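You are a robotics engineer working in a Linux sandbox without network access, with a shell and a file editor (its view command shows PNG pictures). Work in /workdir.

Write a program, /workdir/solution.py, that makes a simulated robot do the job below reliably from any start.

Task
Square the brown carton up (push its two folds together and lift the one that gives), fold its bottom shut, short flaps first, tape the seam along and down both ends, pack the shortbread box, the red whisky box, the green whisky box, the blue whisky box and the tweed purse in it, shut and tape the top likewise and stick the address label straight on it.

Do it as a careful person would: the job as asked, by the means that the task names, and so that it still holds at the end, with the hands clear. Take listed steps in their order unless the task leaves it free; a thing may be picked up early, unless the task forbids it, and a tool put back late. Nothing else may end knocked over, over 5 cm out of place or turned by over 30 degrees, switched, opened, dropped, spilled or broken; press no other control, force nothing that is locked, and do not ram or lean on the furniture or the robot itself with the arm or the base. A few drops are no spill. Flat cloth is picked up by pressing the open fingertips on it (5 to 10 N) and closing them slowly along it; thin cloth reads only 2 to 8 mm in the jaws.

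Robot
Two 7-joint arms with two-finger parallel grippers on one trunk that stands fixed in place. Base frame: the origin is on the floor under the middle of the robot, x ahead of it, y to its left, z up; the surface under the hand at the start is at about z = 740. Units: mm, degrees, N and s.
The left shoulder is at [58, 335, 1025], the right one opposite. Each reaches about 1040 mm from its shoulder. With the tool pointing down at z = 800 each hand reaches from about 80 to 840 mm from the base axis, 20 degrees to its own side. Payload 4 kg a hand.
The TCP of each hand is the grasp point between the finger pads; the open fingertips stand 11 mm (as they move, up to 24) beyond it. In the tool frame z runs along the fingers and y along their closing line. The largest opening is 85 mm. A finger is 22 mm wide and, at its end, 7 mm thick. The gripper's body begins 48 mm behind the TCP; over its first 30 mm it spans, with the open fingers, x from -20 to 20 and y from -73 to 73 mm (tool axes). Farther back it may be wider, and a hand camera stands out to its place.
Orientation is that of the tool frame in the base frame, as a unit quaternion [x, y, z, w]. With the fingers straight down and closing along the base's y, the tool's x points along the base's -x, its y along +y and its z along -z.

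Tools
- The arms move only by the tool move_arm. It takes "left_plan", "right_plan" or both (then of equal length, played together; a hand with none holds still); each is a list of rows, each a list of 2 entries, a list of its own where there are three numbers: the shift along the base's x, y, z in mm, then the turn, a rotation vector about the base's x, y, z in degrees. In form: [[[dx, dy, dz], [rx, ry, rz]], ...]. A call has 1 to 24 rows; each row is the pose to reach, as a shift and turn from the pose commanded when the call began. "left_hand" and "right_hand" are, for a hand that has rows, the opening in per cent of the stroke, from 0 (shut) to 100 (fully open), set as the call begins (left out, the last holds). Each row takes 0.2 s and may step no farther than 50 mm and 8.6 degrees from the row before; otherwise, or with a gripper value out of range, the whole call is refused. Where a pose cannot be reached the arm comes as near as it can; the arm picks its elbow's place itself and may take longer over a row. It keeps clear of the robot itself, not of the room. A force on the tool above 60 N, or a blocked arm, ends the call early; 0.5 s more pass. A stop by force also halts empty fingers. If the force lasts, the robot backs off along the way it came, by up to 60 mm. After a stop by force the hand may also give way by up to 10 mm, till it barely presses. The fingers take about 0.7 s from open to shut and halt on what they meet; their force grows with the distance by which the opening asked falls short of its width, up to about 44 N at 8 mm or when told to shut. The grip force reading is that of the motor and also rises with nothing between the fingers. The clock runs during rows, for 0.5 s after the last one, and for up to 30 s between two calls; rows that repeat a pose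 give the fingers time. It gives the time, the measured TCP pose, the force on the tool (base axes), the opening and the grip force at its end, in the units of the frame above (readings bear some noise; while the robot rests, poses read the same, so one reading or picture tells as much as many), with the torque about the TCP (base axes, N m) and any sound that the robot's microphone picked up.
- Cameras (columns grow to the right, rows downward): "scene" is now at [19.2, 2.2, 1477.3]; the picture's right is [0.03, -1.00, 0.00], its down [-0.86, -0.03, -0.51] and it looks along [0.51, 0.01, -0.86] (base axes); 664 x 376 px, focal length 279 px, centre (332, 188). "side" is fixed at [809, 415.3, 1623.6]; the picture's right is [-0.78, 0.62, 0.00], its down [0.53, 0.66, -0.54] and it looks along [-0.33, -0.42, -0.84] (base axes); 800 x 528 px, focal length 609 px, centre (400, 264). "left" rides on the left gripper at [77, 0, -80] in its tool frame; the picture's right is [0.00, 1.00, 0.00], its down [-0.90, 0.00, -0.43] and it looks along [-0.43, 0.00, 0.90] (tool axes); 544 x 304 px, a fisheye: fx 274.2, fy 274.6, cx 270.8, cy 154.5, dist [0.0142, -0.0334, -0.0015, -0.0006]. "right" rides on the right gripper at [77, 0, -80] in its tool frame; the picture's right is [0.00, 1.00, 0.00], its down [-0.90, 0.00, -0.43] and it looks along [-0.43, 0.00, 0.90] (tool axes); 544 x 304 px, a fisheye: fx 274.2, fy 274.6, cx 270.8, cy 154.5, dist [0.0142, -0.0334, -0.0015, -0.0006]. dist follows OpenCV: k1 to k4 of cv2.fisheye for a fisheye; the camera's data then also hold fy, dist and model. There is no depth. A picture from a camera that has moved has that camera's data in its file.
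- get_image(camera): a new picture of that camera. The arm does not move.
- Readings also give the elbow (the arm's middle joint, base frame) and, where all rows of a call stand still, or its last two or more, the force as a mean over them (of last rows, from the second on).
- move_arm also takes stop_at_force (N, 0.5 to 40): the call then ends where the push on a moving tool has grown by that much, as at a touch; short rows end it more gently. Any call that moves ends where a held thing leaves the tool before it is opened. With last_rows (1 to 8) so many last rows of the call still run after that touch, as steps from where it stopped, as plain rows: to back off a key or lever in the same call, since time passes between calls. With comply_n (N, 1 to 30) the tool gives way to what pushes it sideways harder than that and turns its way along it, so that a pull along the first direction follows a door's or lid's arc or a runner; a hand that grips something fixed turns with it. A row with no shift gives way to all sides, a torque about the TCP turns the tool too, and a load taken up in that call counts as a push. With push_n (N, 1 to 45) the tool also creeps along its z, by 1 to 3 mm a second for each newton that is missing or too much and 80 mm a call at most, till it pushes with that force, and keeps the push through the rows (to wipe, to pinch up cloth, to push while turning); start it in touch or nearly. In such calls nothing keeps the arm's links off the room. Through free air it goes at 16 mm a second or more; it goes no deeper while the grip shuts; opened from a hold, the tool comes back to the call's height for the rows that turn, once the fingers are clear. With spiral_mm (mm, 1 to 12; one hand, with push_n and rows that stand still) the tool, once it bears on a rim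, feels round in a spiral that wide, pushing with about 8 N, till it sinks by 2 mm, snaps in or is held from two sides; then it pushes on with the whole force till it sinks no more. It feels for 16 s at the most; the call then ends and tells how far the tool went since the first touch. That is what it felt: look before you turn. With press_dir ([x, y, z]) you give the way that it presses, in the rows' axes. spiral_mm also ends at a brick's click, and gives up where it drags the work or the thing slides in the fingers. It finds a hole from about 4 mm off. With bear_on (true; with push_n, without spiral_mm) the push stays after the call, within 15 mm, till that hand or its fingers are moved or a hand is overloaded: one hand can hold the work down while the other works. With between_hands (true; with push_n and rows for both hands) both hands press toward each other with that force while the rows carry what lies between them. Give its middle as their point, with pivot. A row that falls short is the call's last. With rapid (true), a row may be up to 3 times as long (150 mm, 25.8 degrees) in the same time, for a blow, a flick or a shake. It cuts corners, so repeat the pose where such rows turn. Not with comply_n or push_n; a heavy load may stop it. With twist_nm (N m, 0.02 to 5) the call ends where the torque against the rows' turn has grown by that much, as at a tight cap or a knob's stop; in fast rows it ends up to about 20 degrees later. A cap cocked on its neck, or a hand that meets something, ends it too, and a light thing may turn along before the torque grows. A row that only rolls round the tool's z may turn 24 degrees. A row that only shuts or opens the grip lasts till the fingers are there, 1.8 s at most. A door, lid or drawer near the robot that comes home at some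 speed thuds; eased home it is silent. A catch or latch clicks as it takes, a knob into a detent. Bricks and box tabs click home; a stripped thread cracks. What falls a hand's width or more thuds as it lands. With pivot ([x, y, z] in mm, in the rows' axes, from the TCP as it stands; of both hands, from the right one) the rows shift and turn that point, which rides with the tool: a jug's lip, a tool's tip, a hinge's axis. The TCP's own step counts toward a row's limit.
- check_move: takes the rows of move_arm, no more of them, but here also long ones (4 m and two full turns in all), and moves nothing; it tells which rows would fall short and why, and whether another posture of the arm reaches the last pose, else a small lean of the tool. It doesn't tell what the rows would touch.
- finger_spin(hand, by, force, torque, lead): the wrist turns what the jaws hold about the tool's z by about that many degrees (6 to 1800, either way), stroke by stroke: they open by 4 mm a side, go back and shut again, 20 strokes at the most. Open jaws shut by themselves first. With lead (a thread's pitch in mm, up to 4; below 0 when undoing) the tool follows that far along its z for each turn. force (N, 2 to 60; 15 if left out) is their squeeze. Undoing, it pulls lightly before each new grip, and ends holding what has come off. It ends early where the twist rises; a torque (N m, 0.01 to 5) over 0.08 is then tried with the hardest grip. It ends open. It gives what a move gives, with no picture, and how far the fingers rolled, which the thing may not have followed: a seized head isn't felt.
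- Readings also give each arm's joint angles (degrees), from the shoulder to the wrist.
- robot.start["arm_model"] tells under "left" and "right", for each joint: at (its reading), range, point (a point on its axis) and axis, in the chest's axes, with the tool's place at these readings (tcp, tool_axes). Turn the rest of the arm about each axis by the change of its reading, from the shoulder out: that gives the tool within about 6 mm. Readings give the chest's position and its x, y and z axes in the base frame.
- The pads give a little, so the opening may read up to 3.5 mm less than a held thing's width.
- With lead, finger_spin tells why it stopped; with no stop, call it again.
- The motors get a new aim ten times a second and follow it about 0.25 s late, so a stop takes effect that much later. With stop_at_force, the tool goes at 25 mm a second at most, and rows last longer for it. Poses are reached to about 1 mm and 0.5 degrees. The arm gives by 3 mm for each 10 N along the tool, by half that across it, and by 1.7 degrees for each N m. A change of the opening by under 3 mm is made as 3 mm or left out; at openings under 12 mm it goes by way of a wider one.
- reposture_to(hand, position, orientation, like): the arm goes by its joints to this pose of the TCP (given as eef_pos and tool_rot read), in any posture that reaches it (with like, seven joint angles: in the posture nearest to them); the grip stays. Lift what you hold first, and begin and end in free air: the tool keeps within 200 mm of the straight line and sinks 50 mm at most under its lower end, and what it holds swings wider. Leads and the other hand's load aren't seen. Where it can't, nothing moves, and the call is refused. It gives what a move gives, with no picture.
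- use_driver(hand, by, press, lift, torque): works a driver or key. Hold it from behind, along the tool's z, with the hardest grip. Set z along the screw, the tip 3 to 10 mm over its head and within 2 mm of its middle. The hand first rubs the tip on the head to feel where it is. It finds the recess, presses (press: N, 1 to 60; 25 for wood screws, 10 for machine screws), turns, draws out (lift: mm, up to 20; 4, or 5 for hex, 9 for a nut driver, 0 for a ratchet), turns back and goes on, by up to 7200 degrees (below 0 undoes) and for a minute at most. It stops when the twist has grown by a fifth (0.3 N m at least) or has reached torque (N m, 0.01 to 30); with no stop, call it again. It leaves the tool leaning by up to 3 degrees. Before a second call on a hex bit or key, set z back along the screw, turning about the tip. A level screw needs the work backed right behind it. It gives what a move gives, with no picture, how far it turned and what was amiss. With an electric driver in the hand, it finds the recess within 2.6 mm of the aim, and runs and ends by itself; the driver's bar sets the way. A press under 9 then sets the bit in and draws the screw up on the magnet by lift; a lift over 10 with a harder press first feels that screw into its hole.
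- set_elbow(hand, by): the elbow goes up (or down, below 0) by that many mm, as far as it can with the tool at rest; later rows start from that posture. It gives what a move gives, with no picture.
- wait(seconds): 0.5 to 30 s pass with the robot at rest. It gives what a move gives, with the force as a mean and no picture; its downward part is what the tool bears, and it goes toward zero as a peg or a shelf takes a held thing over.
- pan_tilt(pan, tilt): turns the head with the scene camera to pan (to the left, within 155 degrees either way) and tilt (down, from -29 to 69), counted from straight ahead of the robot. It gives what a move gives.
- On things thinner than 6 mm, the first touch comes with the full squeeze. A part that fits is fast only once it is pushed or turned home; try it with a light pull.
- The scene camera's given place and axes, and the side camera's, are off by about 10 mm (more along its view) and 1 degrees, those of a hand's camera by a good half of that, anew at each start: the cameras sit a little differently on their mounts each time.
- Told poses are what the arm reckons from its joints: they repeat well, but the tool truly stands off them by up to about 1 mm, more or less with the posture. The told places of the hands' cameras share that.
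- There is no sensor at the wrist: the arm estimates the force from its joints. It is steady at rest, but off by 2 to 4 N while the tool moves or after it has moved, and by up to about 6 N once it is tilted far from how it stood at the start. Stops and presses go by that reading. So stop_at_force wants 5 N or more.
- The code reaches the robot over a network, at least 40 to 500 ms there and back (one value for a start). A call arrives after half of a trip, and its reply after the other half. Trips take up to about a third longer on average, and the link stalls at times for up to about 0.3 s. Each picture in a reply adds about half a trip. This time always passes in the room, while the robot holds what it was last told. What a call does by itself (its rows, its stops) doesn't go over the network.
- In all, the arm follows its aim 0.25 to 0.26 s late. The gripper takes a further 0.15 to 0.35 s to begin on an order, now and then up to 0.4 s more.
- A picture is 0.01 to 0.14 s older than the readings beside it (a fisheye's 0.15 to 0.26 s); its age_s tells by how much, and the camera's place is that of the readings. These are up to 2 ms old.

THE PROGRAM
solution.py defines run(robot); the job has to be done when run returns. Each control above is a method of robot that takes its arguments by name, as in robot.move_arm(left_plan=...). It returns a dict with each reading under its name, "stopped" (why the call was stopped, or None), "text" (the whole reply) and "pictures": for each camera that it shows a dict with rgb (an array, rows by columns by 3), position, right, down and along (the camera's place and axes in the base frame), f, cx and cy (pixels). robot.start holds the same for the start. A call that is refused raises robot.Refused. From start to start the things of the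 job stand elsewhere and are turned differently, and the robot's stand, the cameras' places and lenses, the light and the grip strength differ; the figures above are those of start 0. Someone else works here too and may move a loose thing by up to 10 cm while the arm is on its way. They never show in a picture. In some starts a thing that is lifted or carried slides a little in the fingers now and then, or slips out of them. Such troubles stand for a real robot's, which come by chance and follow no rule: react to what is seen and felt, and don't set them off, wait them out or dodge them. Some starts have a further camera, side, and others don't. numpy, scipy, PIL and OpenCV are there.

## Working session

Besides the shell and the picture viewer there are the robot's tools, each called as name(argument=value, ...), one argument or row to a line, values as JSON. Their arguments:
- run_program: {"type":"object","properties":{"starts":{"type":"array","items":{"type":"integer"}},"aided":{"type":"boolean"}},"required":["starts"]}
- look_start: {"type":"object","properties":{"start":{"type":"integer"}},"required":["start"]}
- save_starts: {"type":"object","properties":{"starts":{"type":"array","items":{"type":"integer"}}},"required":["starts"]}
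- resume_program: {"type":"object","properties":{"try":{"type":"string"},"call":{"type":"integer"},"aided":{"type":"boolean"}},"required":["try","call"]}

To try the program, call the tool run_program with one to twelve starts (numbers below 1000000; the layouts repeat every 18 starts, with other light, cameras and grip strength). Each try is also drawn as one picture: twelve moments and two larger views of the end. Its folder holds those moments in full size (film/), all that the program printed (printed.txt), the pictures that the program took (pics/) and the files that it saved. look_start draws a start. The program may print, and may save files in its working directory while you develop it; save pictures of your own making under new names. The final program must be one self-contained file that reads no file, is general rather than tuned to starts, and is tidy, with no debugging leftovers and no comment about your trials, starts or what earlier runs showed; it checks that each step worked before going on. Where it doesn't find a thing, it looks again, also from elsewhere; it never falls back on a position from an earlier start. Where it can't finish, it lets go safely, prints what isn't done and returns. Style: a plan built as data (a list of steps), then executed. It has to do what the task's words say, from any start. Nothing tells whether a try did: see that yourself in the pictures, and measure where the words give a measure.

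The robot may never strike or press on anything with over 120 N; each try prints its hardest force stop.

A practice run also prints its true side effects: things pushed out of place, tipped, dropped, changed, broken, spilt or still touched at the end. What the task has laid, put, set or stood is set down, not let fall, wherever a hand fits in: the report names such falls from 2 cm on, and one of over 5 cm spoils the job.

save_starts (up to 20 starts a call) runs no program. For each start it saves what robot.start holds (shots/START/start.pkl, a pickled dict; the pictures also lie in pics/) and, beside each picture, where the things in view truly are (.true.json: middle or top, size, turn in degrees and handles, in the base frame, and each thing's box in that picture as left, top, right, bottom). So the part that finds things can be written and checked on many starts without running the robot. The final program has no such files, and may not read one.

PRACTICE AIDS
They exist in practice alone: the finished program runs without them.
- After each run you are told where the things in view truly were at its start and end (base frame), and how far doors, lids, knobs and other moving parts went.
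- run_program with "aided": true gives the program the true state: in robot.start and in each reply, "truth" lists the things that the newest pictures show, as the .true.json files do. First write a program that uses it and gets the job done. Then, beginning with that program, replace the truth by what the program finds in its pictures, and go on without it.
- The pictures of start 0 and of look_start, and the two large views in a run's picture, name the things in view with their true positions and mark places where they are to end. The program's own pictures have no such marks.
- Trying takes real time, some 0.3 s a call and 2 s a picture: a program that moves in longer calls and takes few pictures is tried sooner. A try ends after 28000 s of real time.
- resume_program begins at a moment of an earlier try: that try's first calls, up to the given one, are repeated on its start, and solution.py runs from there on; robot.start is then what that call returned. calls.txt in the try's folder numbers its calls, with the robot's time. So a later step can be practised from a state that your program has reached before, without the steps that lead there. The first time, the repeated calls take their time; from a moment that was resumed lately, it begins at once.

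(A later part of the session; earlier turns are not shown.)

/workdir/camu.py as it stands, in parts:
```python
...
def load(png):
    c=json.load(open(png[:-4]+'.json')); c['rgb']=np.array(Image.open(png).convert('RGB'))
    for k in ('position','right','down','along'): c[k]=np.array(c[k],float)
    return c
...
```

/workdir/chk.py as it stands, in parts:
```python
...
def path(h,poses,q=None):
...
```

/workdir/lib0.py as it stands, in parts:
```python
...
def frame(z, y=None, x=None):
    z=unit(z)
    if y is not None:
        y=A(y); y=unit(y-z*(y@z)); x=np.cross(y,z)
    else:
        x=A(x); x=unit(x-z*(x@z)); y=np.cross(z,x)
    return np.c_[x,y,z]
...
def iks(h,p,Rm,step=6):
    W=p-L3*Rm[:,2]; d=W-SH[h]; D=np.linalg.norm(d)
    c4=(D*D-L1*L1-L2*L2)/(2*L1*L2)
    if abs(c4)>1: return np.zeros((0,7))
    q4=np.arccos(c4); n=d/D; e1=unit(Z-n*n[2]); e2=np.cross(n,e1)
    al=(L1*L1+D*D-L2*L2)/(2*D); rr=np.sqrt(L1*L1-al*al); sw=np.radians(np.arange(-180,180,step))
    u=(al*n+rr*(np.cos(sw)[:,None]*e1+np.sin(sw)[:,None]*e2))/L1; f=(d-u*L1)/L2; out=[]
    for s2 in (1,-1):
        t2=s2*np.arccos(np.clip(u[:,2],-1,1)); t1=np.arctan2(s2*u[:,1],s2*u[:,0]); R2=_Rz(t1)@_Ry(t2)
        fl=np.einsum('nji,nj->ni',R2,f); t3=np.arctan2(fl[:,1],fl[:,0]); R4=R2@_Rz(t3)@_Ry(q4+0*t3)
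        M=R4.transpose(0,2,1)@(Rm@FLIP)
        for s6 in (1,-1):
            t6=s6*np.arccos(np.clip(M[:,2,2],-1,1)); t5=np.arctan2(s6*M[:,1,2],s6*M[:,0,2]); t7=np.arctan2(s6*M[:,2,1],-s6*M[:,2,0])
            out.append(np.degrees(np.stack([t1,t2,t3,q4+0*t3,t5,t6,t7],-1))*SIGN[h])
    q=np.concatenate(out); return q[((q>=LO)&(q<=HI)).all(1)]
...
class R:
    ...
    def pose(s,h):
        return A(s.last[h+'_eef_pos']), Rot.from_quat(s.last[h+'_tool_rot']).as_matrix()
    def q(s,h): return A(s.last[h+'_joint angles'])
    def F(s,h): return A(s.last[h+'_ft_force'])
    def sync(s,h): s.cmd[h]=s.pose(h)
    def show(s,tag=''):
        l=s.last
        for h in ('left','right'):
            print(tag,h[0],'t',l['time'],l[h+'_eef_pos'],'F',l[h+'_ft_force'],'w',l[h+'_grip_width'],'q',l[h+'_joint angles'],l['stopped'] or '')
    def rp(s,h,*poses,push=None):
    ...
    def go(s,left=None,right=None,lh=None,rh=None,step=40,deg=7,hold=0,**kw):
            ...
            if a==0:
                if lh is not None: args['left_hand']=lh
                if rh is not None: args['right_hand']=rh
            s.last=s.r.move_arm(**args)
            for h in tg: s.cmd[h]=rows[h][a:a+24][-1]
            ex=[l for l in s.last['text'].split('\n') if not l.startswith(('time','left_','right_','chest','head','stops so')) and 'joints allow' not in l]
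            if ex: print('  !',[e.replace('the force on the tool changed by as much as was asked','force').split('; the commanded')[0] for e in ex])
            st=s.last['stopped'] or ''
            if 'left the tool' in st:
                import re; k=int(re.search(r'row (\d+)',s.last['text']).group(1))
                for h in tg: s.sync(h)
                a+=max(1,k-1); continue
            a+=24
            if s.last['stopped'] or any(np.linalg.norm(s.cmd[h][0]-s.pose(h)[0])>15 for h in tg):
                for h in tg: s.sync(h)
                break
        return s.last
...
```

```bash
cd /workdir && mkdir -p src && cat > src/a_core.py <<'E'
import re

import cv2
import numpy as np
from scipy import ndimage, optimize
from scipy.spatial.transform import Rotation

X, Y, Z = np.eye(3)
HANDS = ("left", "right")
SIDE = {"left": 1, "right": -1}
TABLE = 740.0


class Trouble(Exception):
    """A step did not work out."""


# ---------------------------------------------------------------- geometry

def vec(*v):
    return np.array(v, float)


def norm(v):
    return np.linalg.norm(v, axis=-1)


def unit(v):
    return v / norm(v)[..., None]


def sin(deg):
    return np.sin(np.radians(deg))


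def cos(deg):
    return np.cos(np.radians(deg))


def wrap(deg, period=360):
    return (deg + period / 2) % period - period / 2


def turn(axis, deg):
    return Rotation.from_rotvec(unit(axis) * np.radians(deg)).as_matrix()


def axes(z, x):
    """Axes with this z, and with x as near to the given x as may be."""
    z = unit(z)
    x = unit(x - z * (x @ z))
    return np.c_[x, np.cross(z, x), z]


def pose(p=(0, 0, 0), rot=np.eye(3)):
    out = np.eye(4)
    out[:3, :3], out[:3, 3] = rot, p
    return out


def flat_pose(x, y, yaw, z=TABLE):
    return pose((x, y, z), turn(Z, yaw))


def yaw_of(frame):
    return np.degrees(np.arctan2(frame[1, 0], frame[0, 0]))


def shifted(frame, by):
    return pose(by) @ frame


def at(frame, points):
    return np.asarray(points, float) @ frame[:3, :3].T + frame[:3, 3]


def inv(frame):
    return np.linalg.inv(frame)


def difference(a, b):
    """Shift (mm) and rotation vector (degrees) that lead from pose a to pose b."""
    spin = Rotation.from_matrix(b[:3, :3] @ a[:3, :3].T).as_rotvec()
    return b[:3, 3] - a[:3, 3], np.degrees(spin)


def between(a, b, part):
    shift, spin = difference(a, b)
    rot = Rotation.from_rotvec(np.radians(spin) * part).as_matrix()
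    return pose(a[:3, 3] + shift * part, rot @ a[:3, :3])


def subdivide(paths, step, degrees):
    """Cuts paths of equal length into rows that stay in step with one another."""
    rows = [[] for _ in paths]
    for i in range(1, len(paths[0])):
        legs = [difference(p[i - 1], p[i]) for p in paths]
        n = max(1, *(int(np.ceil(max(norm(s) / step, norm(r) / degrees) - 1e-6)) for s, r in legs))
        for out, p in zip(rows, paths):
            out += [between(p[i - 1], p[i], (j + 1) / n) for j in range(n)]
    return rows


def tip_reach(width):
    """How far the fingertips stand beyond the TCP at this opening."""
    return 23.5 - 0.92 * (56.9 - np.sqrt(57.15 ** 2 - (width / 2 - 5) ** 2))


def tip_pose(point, rot, width=0):
    """The tool's pose with the middle between its fingertips at this point."""
    return pose(point - rot[:, 2] * tip_reach(width), rot)


# ---------------------------------------------------------------- arm model

LOW = vec(-175, -126, -175, 2, -175, -117, -175)
HIGH = vec(175, 126, 175, 145, 175, 117, 175)
SENSE = {"left": vec(-1, 1, 1, 1, 1, 1, 1), "right": vec(1, 1, -1, 1, -1, 1, -1)}
SHOULDER = {"left": vec(60, 330, 1025), "right": vec(60, -330, 1025)}
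UPPER_ARM, FOREARM, HAND = 420.8, 314.4, 309.5
FLANGE = np.diag([-1.0, -1.0, 1.0])
HAND_BALLS = np.array([  # x, y, z and radius in the tool frame
    (0, 30, 0, 22), (0, -30, 0, 22), (0, 48, -55, 26), (0, -48, -55, 26), (0, 0, -85, 42),
    (78, 0, -97, 26), (-36, 0, -103, 26), (55, 22, -155, 34), (55, -22, -155, 34),
    (0, 0, -135, 42), (0, 0, -190, 46), (0, 0, -250, 48)], float)


def joint_turn(angle, about_y):
    c, s, o, i = np.cos(angle), np.sin(angle), 0 * angle, 0 * angle + 1
    terms = [c, o, s, o, i, o, -s, o, c] if about_y else [c, -s, o, s, c, o, o, o, i]
    return np.stack(terms, -1).reshape(np.shape(angle) + (3, 3))


def forward(hand, q):
    """TCP, tool axes, elbow, wrist and joint axes for any array of postures."""
    angle = np.radians(q) * SENSE[hand]
    rot, links, joint_axes = np.eye(3), [], []
    for j in range(7):
        rot = rot @ joint_turn(angle[..., j], j % 2)
        links.append(rot[..., 2])
        joint_axes.append(rot[..., 1 if j % 2 else 2] * SENSE[hand][j])
    elbow = SHOULDER[hand] + UPPER_ARM * links[1]
    wrist = elbow + FOREARM * links[3]
    return wrist + HAND * links[6], rot @ FLANGE, elbow, wrist, np.stack(joint_axes, -2)


def tool_at(hand, q):
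    return pose(*forward(hand, q)[:2])


def postures(hand, goal, step=6):
    """All postures within the joint ranges that give this pose, one per step of the elbow."""
    span = goal[:3, 3] - HAND * goal[:3, 2] - SHOULDER[hand]
    d = norm(span)
    bend = (d * d - UPPER_ARM ** 2 - FOREARM ** 2) / (2 * UPPER_ARM * FOREARM)
    if abs(bend) > 1:
        return np.zeros((0, 7))
    swing = np.radians(np.arange(-180, 180, step))[:, None]
    ring = axes(span, Z + 1e-6 * X)
    along = (UPPER_ARM ** 2 + d * d - FOREARM ** 2) / (2 * d)
    out = np.sqrt(UPPER_ARM ** 2 - along ** 2) * (np.cos(swing) * ring[:, 0] + np.sin(swing) * ring[:, 1])
    upper = (along * ring[:, 2] + out) / UPPER_ARM
    fore = (span - upper * UPPER_ARM) / FOREARM
    q4 = np.full(len(upper), np.arccos(bend))
    q2, q1 = np.arccos(np.clip(upper[:, 2], -1, 1)), np.arctan2(upper[:, 1], upper[:, 0])
    rot = joint_turn(q1, 0) @ joint_turn(q2, 1)
    local = np.einsum("nji,nj->ni", rot, fore)
    q3 = np.arctan2(local[:, 1], local[:, 0])
    rest = (rot @ joint_turn(q3, 0) @ joint_turn(q4, 1)).transpose(0, 2, 1) @ goal[:3, :3] @ FLANGE
    found = []
    for s in (1, -1):
        q5 = np.arctan2(s * rest[:, 1, 2], s * rest[:, 0, 2])
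        q6 = s * np.arccos(np.clip(rest[:, 2, 2], -1, 1))
        q7 = np.arctan2(s * rest[:, 2, 1], -s * rest[:, 2, 0])
        found.append(np.degrees(np.stack([q1, q2, q3, q4, q5, q6, q7], -1)) * SENSE[hand])
    q = np.concatenate(found)
    return q[joint_margin(q) >= 0]


def follow(hand, q, rows):
    """The postures through which rows take the arm, and by how much it misses them."""
    track, miss = [q], np.zeros(q.shape[:-1])
    for row in rows:
        for _ in range(3):
            tcp, rot, elbow, wrist, joint_axes = forward(hand, q)
            pivots = np.stack([SHOULDER[hand] + 0 * elbow] * 3 + [elbow] * 2 + [wrist] * 2, -2)
            jac = np.concatenate([np.cross(joint_axes, tcp[..., None, :] - pivots) / 300, joint_axes], -1)
            spin = np.cross(np.swapaxes(rot, -1, -2), row[:3, :3].T).sum(-2) / 2
            error = np.concatenate([(row[:3, 3] - tcp) / 300, spin], -1)
            gram = np.swapaxes(jac, -1, -2) @ jac + 1e-3 * np.eye(6)
            q = q + np.degrees(jac @ np.linalg.solve(gram, error[..., None]))[..., 0]
        track.append(q)
        miss = np.maximum(miss, 300 * norm(error))
    return np.array(track), miss


def joint_margin(q):
    return np.minimum(q - LOW, HIGH - q).min(-1)


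def arm_balls(hand, q, load=()):
    """Balls that cover the links (the first ten), the hand and what it holds."""
    tcp, rot, elbow, wrist, _ = forward(hand, q)
    links = [SHOULDER[hand] + (elbow - SHOULDER[hand]) * f for f in (0.35, 0.55, 0.75, 1)]
    links += [elbow + (wrist - elbow) * f for f in (0.22, 0.42, 0.62, 0.8, 1)] + [wrist + 55 * rot[..., 2]]
    carried = np.vstack([HAND_BALLS, *load])
    held = tcp[..., None, :] + carried[:, :3] @ np.swapaxes(rot, -1, -2)
    radii = np.r_[55, 55, 58, 68, 52, 48, 48, 50, 60, 48, carried[:, 3]]
    return np.concatenate([np.stack(links, -2), held], -2), radii


def block(frame, low, high):
    """An obstacle: the space between two corners given in a frame."""
    low, high = vec(*low), vec(*high)
    return inv(frame @ pose((low + high) / 2)), (high - low) / 2


def distance_to(blocks, points):
    least = np.full(points.shape[:-1], 1e3)
    for into, half in blocks:
        d = np.abs(at(into, points)) - half
        least = np.minimum(least, norm(np.maximum(d, 0)) + np.minimum(d.max(-1), 0))
    return least


OWN_BODY = [block(pose(), (-60, -45, 700), (45, 45, 1420)), block(pose(), (-70, -100, 1420), (70, 100, 1560)),
            block(pose(), (-200, -420, 600), (140, 420, 745))]


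# ---------------------------------------------------------------- moving the arms

class Arms:
    """Moves the arms to absolute poses, in postures that keep clear of the obstacles."""

    def __init__(self, robot):
        self.robot, self.state = robot, robot.start
        self.aim = {h: self.tool(h) for h in HANDS}
        self.load = {h: [] for h in HANDS}
        self.obstacles = lambda hand: []
        self.random = np.random.default_rng(0)

    def tool(self, hand):
        return pose(self.state[hand + "_eef_pos"], Rotation.from_quat(self.state[hand + "_tool_rot"]).as_matrix())

    def joints(self, hand):
        return vec(*self.state[hand + "_joint angles"])

    def force(self, hand):
        return vec(*self.state[hand + "_ft_force"])

    def width(self, hand):
        return self.state[hand + "_grip_width"]

    def wait(self, seconds):
        self.state = self.robot.wait(seconds=seconds)

    def grip(self, **widths):
        self.move(**{h: self.aim[h] for h in widths}, **{h + "_width": w for h, w in widths.items()}, hold=3)

    def move(self, left=None, right=None, left_width=None, right_width=None, step=40, degrees=7, hold=0,
             may_stop=False, **options):
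        """Runs through the given poses. Returns why it stopped, which is trouble unless may_stop."""
        goals = {h: g if isinstance(g, list) else [g] for h, g in zip(HANDS, (left, right)) if g is not None}
        rows = subdivide([[self.aim[h], *g] for h, g in goals.items()], step, degrees)
        rows = {h: r + r[-1:] * hold for h, r in zip(goals, rows)}
        grips = {h + "_hand": float(np.clip(w / 0.85, 0, 100))
                 for h, w in zip(HANDS, (left_width, right_width)) if w is not None}
        stopped = None
        while not stopped and all(rows.values()):
            plans = {h + "_plan": [[v.tolist() for v in difference(self.aim[h], row)] for row in r[:24]]
                     for h, r in rows.items()}
            self.state = self.robot.move_arm(**plans, **grips, **options)
            stopped, done, grips = self.state["stopped"], 24, {}
            self.report()
            for h, r in rows.items():
                self.aim[h] = r[:24][-1]
                off = norm(self.aim[h][:3, 3] - self.tool(h)[:3, 3])
                if off > 15 and not stopped and "push_n" not in options:
                    stopped = f"the {h} hand fell short"
                if stopped or "push_n" in options or (off > 2 and norm(self.force(h)) < 5):
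                    self.aim[h] = self.tool(h)
            if stopped and "left the tool" in stopped and not any(self.load[h] for h in rows):
                stopped, done = None, max(1, int(re.search(r"row (\d+)", self.state["text"]).group(1)) - 1)
                done = min(done, len(next(iter(rows.values()))))
                rest = subdivide([[self.aim[h], *r[done:]] for h, r in rows.items()], 49, 8.4)
                rows, done = dict(zip(rows, rest)), 0
            rows = {h: r[done:] for h, r in rows.items()}
        if stopped and not may_stop:
            raise Trouble(stopped)
        return stopped

    def report(self):
        pass

    def clearance(self, hand, q, links_only=False, other_arm=True):
        """The least gap between the arm in these postures and anything else."""
        centres, radii = arm_balls(hand, q, self.load[hand])
        if links_only:
            centres, radii = centres[..., :10, :], radii[:10]
        other = HANDS[hand == "left"]
        bases = [block(pose(SHOULDER[other]), (-45, -45, -290), (45, 45, 45))]
        gap = (distance_to(OWN_BODY + bases + self.obstacles(hand), centres) - radii).min(-1)
        own_base = [block(pose(SHOULDER[hand]), (-45, -45, -290), (45, 45, 45))]
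        gap = np.minimum(gap, (distance_to(own_base, centres[..., 6:, :]) - radii[6:]).min(-1))
        if other_arm:
            theirs, their_radii = arm_balls(other, self.joints(other), self.load[other])
            squares = (centres ** 2).sum(-1)[..., None] - 2 * centres @ theirs.T + (theirs ** 2).sum(-1)
            gap = np.minimum(gap, (np.sqrt(np.abs(squares)) - their_radii - radii[:, None]).min((-1, -2)))
        return gap

    def rate(self, hand, path, push=None, q=None):
        """Postures to begin a path in, the best first, and their costs; under 100 is sound."""
        q = postures(hand, path[0]) if q is None else q
        if not len(q):
            return q, np.array([1e4])
        track, miss = follow(hand, q, subdivide([path], 45, 9)[0])
        _, rot, elbow, _, joint_axes = forward(hand, track)
        outward = SIDE[hand] * elbow[..., 1]
        cost = 0.25 * np.maximum(0, 24 - joint_margin(track).min(0)) ** 2 + 10 * np.maximum(0, miss - 1)
        cost += 0.08 * np.maximum(0, 35 - self.clearance(hand, track, True, False).min(0)) ** 2
        cost += 0.1 * np.maximum(0, 330 - outward).max(0) + 0.02 * np.maximum(0, outward - 450).max(0)
        cost += 0.05 * np.maximum(0, 1150 - elbow[..., 2]).max(0) + 0.1 * np.maximum(0, -elbow[..., 0]).max(0)
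        cost += 0.5 * np.maximum(0, np.abs(np.diff(track, axis=0)).max((0, 2), initial=0) - 12)
        if push is not None:
            lever = np.abs(np.cross(joint_axes[-1, :, 4:6], (HAND + 24) * rot[-1, :, None, :, 2]) @ push).max(-1)
            cost += 3 * np.maximum(0, 50 - 9000 / lever)
        order = np.argsort(cost + 0.04 * np.abs(q - self.joints(hand)).max(1))
        return q[order], cost[order]

    def route(self, hand, goal):
        """Postures that lead to the goal by straight joint moves which keep clear, or None."""
        start = self.joints(hand)
        ends = self.clearance(hand, np.array([start, goal]))
        part = np.linspace(0, 1, 25)[1:-1, None, None]

        def shortfall(a, b):
            q = a + (b - a) * part
            need = np.minimum(20, np.minimum(*[e - 4 + 0.6 * np.abs(q - end).max(-1)
                                               for e, end in zip(ends, (start, goal))]))
            return np.maximum(0, need - self.clearance(hand, q)).max(0)

        if shortfall(start[None], goal[None])[0] == 0:
            return [goal]
        ready = vec(-10, 10, -10 * SIDE[hand], 105, 0, 62, 0)
        for spread in (15, 25, 40, 55):
            middle = (start + goal) / 2
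            via = middle + (ready - middle) * self.random.random((160, 1)) * (1, 1, 1, 1, 1, 1, 0)
            via = np.clip(via + self.random.normal(0, spread, via.shape), LOW + 10, HIGH - 10)
            via = via[self.clearance(hand, via) > 25]
            via = via[(shortfall(start[None], via) == 0) & (shortfall(via, goal[None]) == 0)]
            if len(via):
                return [via[np.argmin(norm(via - start) + norm(via - goal))], goal]
        return None

    def reposture(self, hand, q, goal=None):
        """A straight joint move, cut into pieces along which the tool stays near a straight line."""
        start = self.joints(hand)
        tcp = forward(hand, np.linspace(start, q, 15))[0]
        bow = norm(tcp - np.linspace(tcp[0], tcp[-1], 15)).max()
        if bow > 150 or tcp[:, 2].min() < min(tcp[0, 2], tcp[-1, 2]) - 30:
            self.reposture(hand, (start + q) / 2)
            return self.reposture(hand, q, goal)
        goal = tool_at(hand, q) if goal is None else goal
        try:
            self.state = self.robot.reposture_to(hand=hand, position=goal[:3, 3].tolist(), like=q.tolist(),
                                                 orientation=Rotation.from_matrix(goal[:3, :3]).as_quat().tolist())
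        except self.robot.Refused as why:
            raise Trouble(str(why))
        self.report()
        self.aim[hand] = self.tool(hand)
        if self.state["stopped"]:
            raise Trouble(self.state["stopped"])

    def travel(self, hand, *path, push=None):
        """Goes to the first pose of a path, in a posture from which the rest of it can be followed."""
        q, cost = self.rate(hand, list(path), push)
        for goal in q[cost < min(cost[0] + 40, 400)][:6] if len(q) else ():
            legs = self.route(hand, goal)
            if legs:
                for via in legs[:-1]:
                    self.reposture(hand, via)
                return self.reposture(hand, goal, path[0])
        raise Trouble(f"the {hand} arm finds no way")
E
cat > kstudy.py <<'E'
import sys,pickle,time
exec(open('src/a_core.py').read())
np.set_printoptions(precision=0,suppress=True,linewidth=150)
class Rb: start=pickle.load(open('shots/0/start.pkl','rb'))
arms=Arms(Rb)
def room(edge,yaw=0): 
    T=flat_pose(edge,0,yaw)
    return [block(T,(365,-900,450),(900,900,700)),block(T,(490,-900,0),(900,900,700)),block(T,(0,-1500,-100),(900,1500,60))]
def gunpath(M,yaw,h,beta,cam):
    t=-turn(Z,yaw)[:,0]; w=np.cross(Z,t)
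    G=pose((-185-20*(beta<-10),34.5,0),axes(vec(sin(beta),0,-cos(beta)),cam*X))
    def g(s,z,pitch):
        u=t*cos(pitch)-Z*sin(pitch); return pose(M+t*s+Z*z,np.c_[u,np.cross(w,u),w])@G
    return [g(-150,h+60,65),g(-150,h-45,65),g(-125,h-45,65),g(-125,h+12,65),g(0,h+12,90),g(125,h+12,115),g(125,h-45,115),g(130,h-66,142),g(170,h,142)]
for edge,x,y in ((262,440,-17),(262,483,-17),(262,440,-80),(220,400,43),(220,390,147),(350,540,-60),(300,480,150)):
    B=room(edge); arms.obstacles=lambda h:B
    for yaw in (-90,-105):
        out=[]
        for beta in (0,-20,-30):
            for cam in (1,-1):
                out.append(max(arms.rate('right',gunpath(vec(x,y,740),yaw,h,beta,cam))[1][0] for h in (178,105)))
        print(edge,x,y,yaw,np.array(out))
E
time python3 kstudy.py
```

```text
262 440 -17 -90 [10000. 10000. 10000. 10000. 10000. 10000.]
262 440 -17 -105 [10000. 10000. 10000. 10000. 10000. 10000.]
262 483 -17 -90 [10000. 10000. 10000. 10000. 10000. 10000.]
262 483 -17 -105 [10000. 10000. 10000. 10000. 10000. 10000.]
262 440 -80 -90 [10000. 10000. 10000. 10000. 10000. 10000.]
262 440 -80 -105 [10000. 10000. 10000. 10000. 10000. 10000.]
220 400 43 -90 [10000. 10000. 10000. 10000. 10000. 10000.]
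220 400 43 -105 [10000. 10000. 10000. 10000.   477.   477.]
220 390 147 -90 [10000. 10000.   972.   972.   699.   699.]
220 390 147 -105 [4771. 4771. 2267. 2267. 1099. 1099.]
350 540 -60 -90 [10000. 10000. 10000. 10000. 10000. 10000.]
350 540 -60 -105 [10000. 10000. 10000. 10000. 10000. 10000.]
300 480 150 -90 [2469. 2469.  198.  198.  244.  244.]
300 480 150 -105 [5019. 5019. 2832. 2832. 2297. 2297.]
real	0m3.480s
user	0m2.445s
sys	0m0.241s
```

```bash
cd /workdir && python3 - <<'E'
s=open('kstudy.py').read()
s=s[:s.index('for edge,x,y in')]+'''
for hand in ('right','left'):
  for edge,x,y in ((262,470,-17),(220,420,43),(220,420,147),(350,540,-60),(300,500,150)):
    B=room(edge); arms.obstacles=lambda h:B
    for beta in (0,-25,25):
        out=[max(arms.rate(hand,gunpath(vec(x,y,740),yaw,h,beta,-1))[1][0] for h in (178,105)) for yaw in range(-180,180,20)]
        print(hand[0],edge,x,y,beta,' '.join('   -' if o>999 else f'{o:4.0f}' for o in out))
print(list(range(-180,180,20)))
'''
open('kstudy2.py','w').write(s)
E
time python3 kstudy2.py
```

```text
r 262 470 -17 0    -    -    -    -    -    -  636  762  741    -    -    -    -    -    -    -    -    -
r 262 470 -17 -25    -    -    -  280    -    -  311  329  415  323    -    -    -    -    -    -    -    -
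r 262 470 -17 25    -    -    -    -    -  781  247    -    -    -    -    -    -    -    -    -    -    -
r 220 420 43 0    -    -    -    -    -    -    -    -  604    -    -    -    -    -    -    -    -    -
r 220 420 43 -25    -    -    -    -    -    -    -  474  371  389  923    -    -    -    -    -    -    -
r 220 420 43 25    -    -    -    -    -    -  397    -    -    -    -    -    -    -    -    -    -    -
r 220 420 147 0    -    -    -    -    -    -  611  664  892  670    -    -    -    -    -    -    -    -
r 220 420 147 -25    -    -    -    -  692  850  320  299  213  253  990    -    -    -    -    -    -    -
r 220 420 147 25    -    -    -    -    -    -    -  310    -    -    -    -    -    -    -    -    -    -
r 350 540 -60 0    -    -    -    -    -    -  199  270  653    -    -    -    -    -    -    -    -    -
r 350 540 -60 -25    -    -    -  282    -    -  240  275  320  212    -    -    -    -    -    -    -    -
r 350 540 -60 25    -    -    -    -    -  139   72  740    -    -    -    -    -    -    -    -    -    -
r 300 500 150 0    -    -    -    -    -  416  361  122  154  528    -    -    -    -    -    -    -    -
r 300 500 150 -25    -    -    -    -  665  342  211  180  177  182    -    -    -    -    -    -    -    -
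r 300 500 150 25    -    -    -    -    -    -    -   54    -    -    -    -    -    -    -    -    -    -
l 262 470 -17 0    -    -  586  438  729  682    -    -    -    -    -    -    -    -    -    -    -    -
l 262 470 -17 -25    -    -  276  393  539  286    -    -    -    -    -    -    -    -    -    -    -  909
l 262 470 -17 25    -  964  763  139  623    -    -    -    -    -    -    -    -    -    -    -    -    -
l 220 420 43 0    -    -    -    -    -    -  787    -    -    -    -    -    -    -    -    -    -    -
l 220 420 43 -25    -    -    -    -  911  520  528    -    -    -    -    -    -    -    -    -    -  842
l 220 420 43 25    -    -  873  767  604    -    -    -    -    -    -    -    -    -    -    -    -    -
l 220 420 147 0    -    -    -    -    -    -    -  822    -    -    -    -    -    -    -    -    -    -
l 220 420 147 -25    -    -    -    -    -    -  544  591  746    -    -    -    -    -    -    -    -  788
l 220 420 147 25    -    -    -    -  519    -    -    -    -    -    -    -    -    -    -    -    -    -
l 350 540 -60 0    -    -   79   78  206    -    -    -    -    -    -    -    -    -    -    -    -    -
l 350 540 -60 -25  206  237  187  243  247  127    -    -    -    -    -    -    -    -    -    -    -    -
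l 350 540 -60 25    -  717   65   38  148    -    -    -    -    -    -    -    -    -    -    -    -    -
l 300 500 150 0    -    -    -  489  452    -    -    -    -    -    -    -    -    -    -    -    -    -
l 300 500 150 -25  268    -    -    -  797  579  439  246    -    -    -    -    -    -    -    -    -  881
l 300 500 150 25    -    -    -  317  202  651    -    -    -    -    -    -    -    -    -    -    -    -
[-180, -160, -140, -120, -100, -80, -60, -40, -20, 0, 20, 40, 60, 80, 100, 120, 140, 160]
real	0m20.631s
user	0m19.246s
sys	0m0.406s
```

```bash
cd /workdir && ls && wc -l src/* lib0.py
```

```text
camu.py
chk.py
kin.py
kstudy.py
kstudy2.py
lib0.py
mont.py
pics
runs
shots
solution.py
src
start0
t1.py
t2.py
t3.py
t4.py
t5.py
t6.py
t6b.py
t7.py
t8.py
tab.py
tri.py
v
  383 src/a_core.py
  258 lib0.py
  641 total
```

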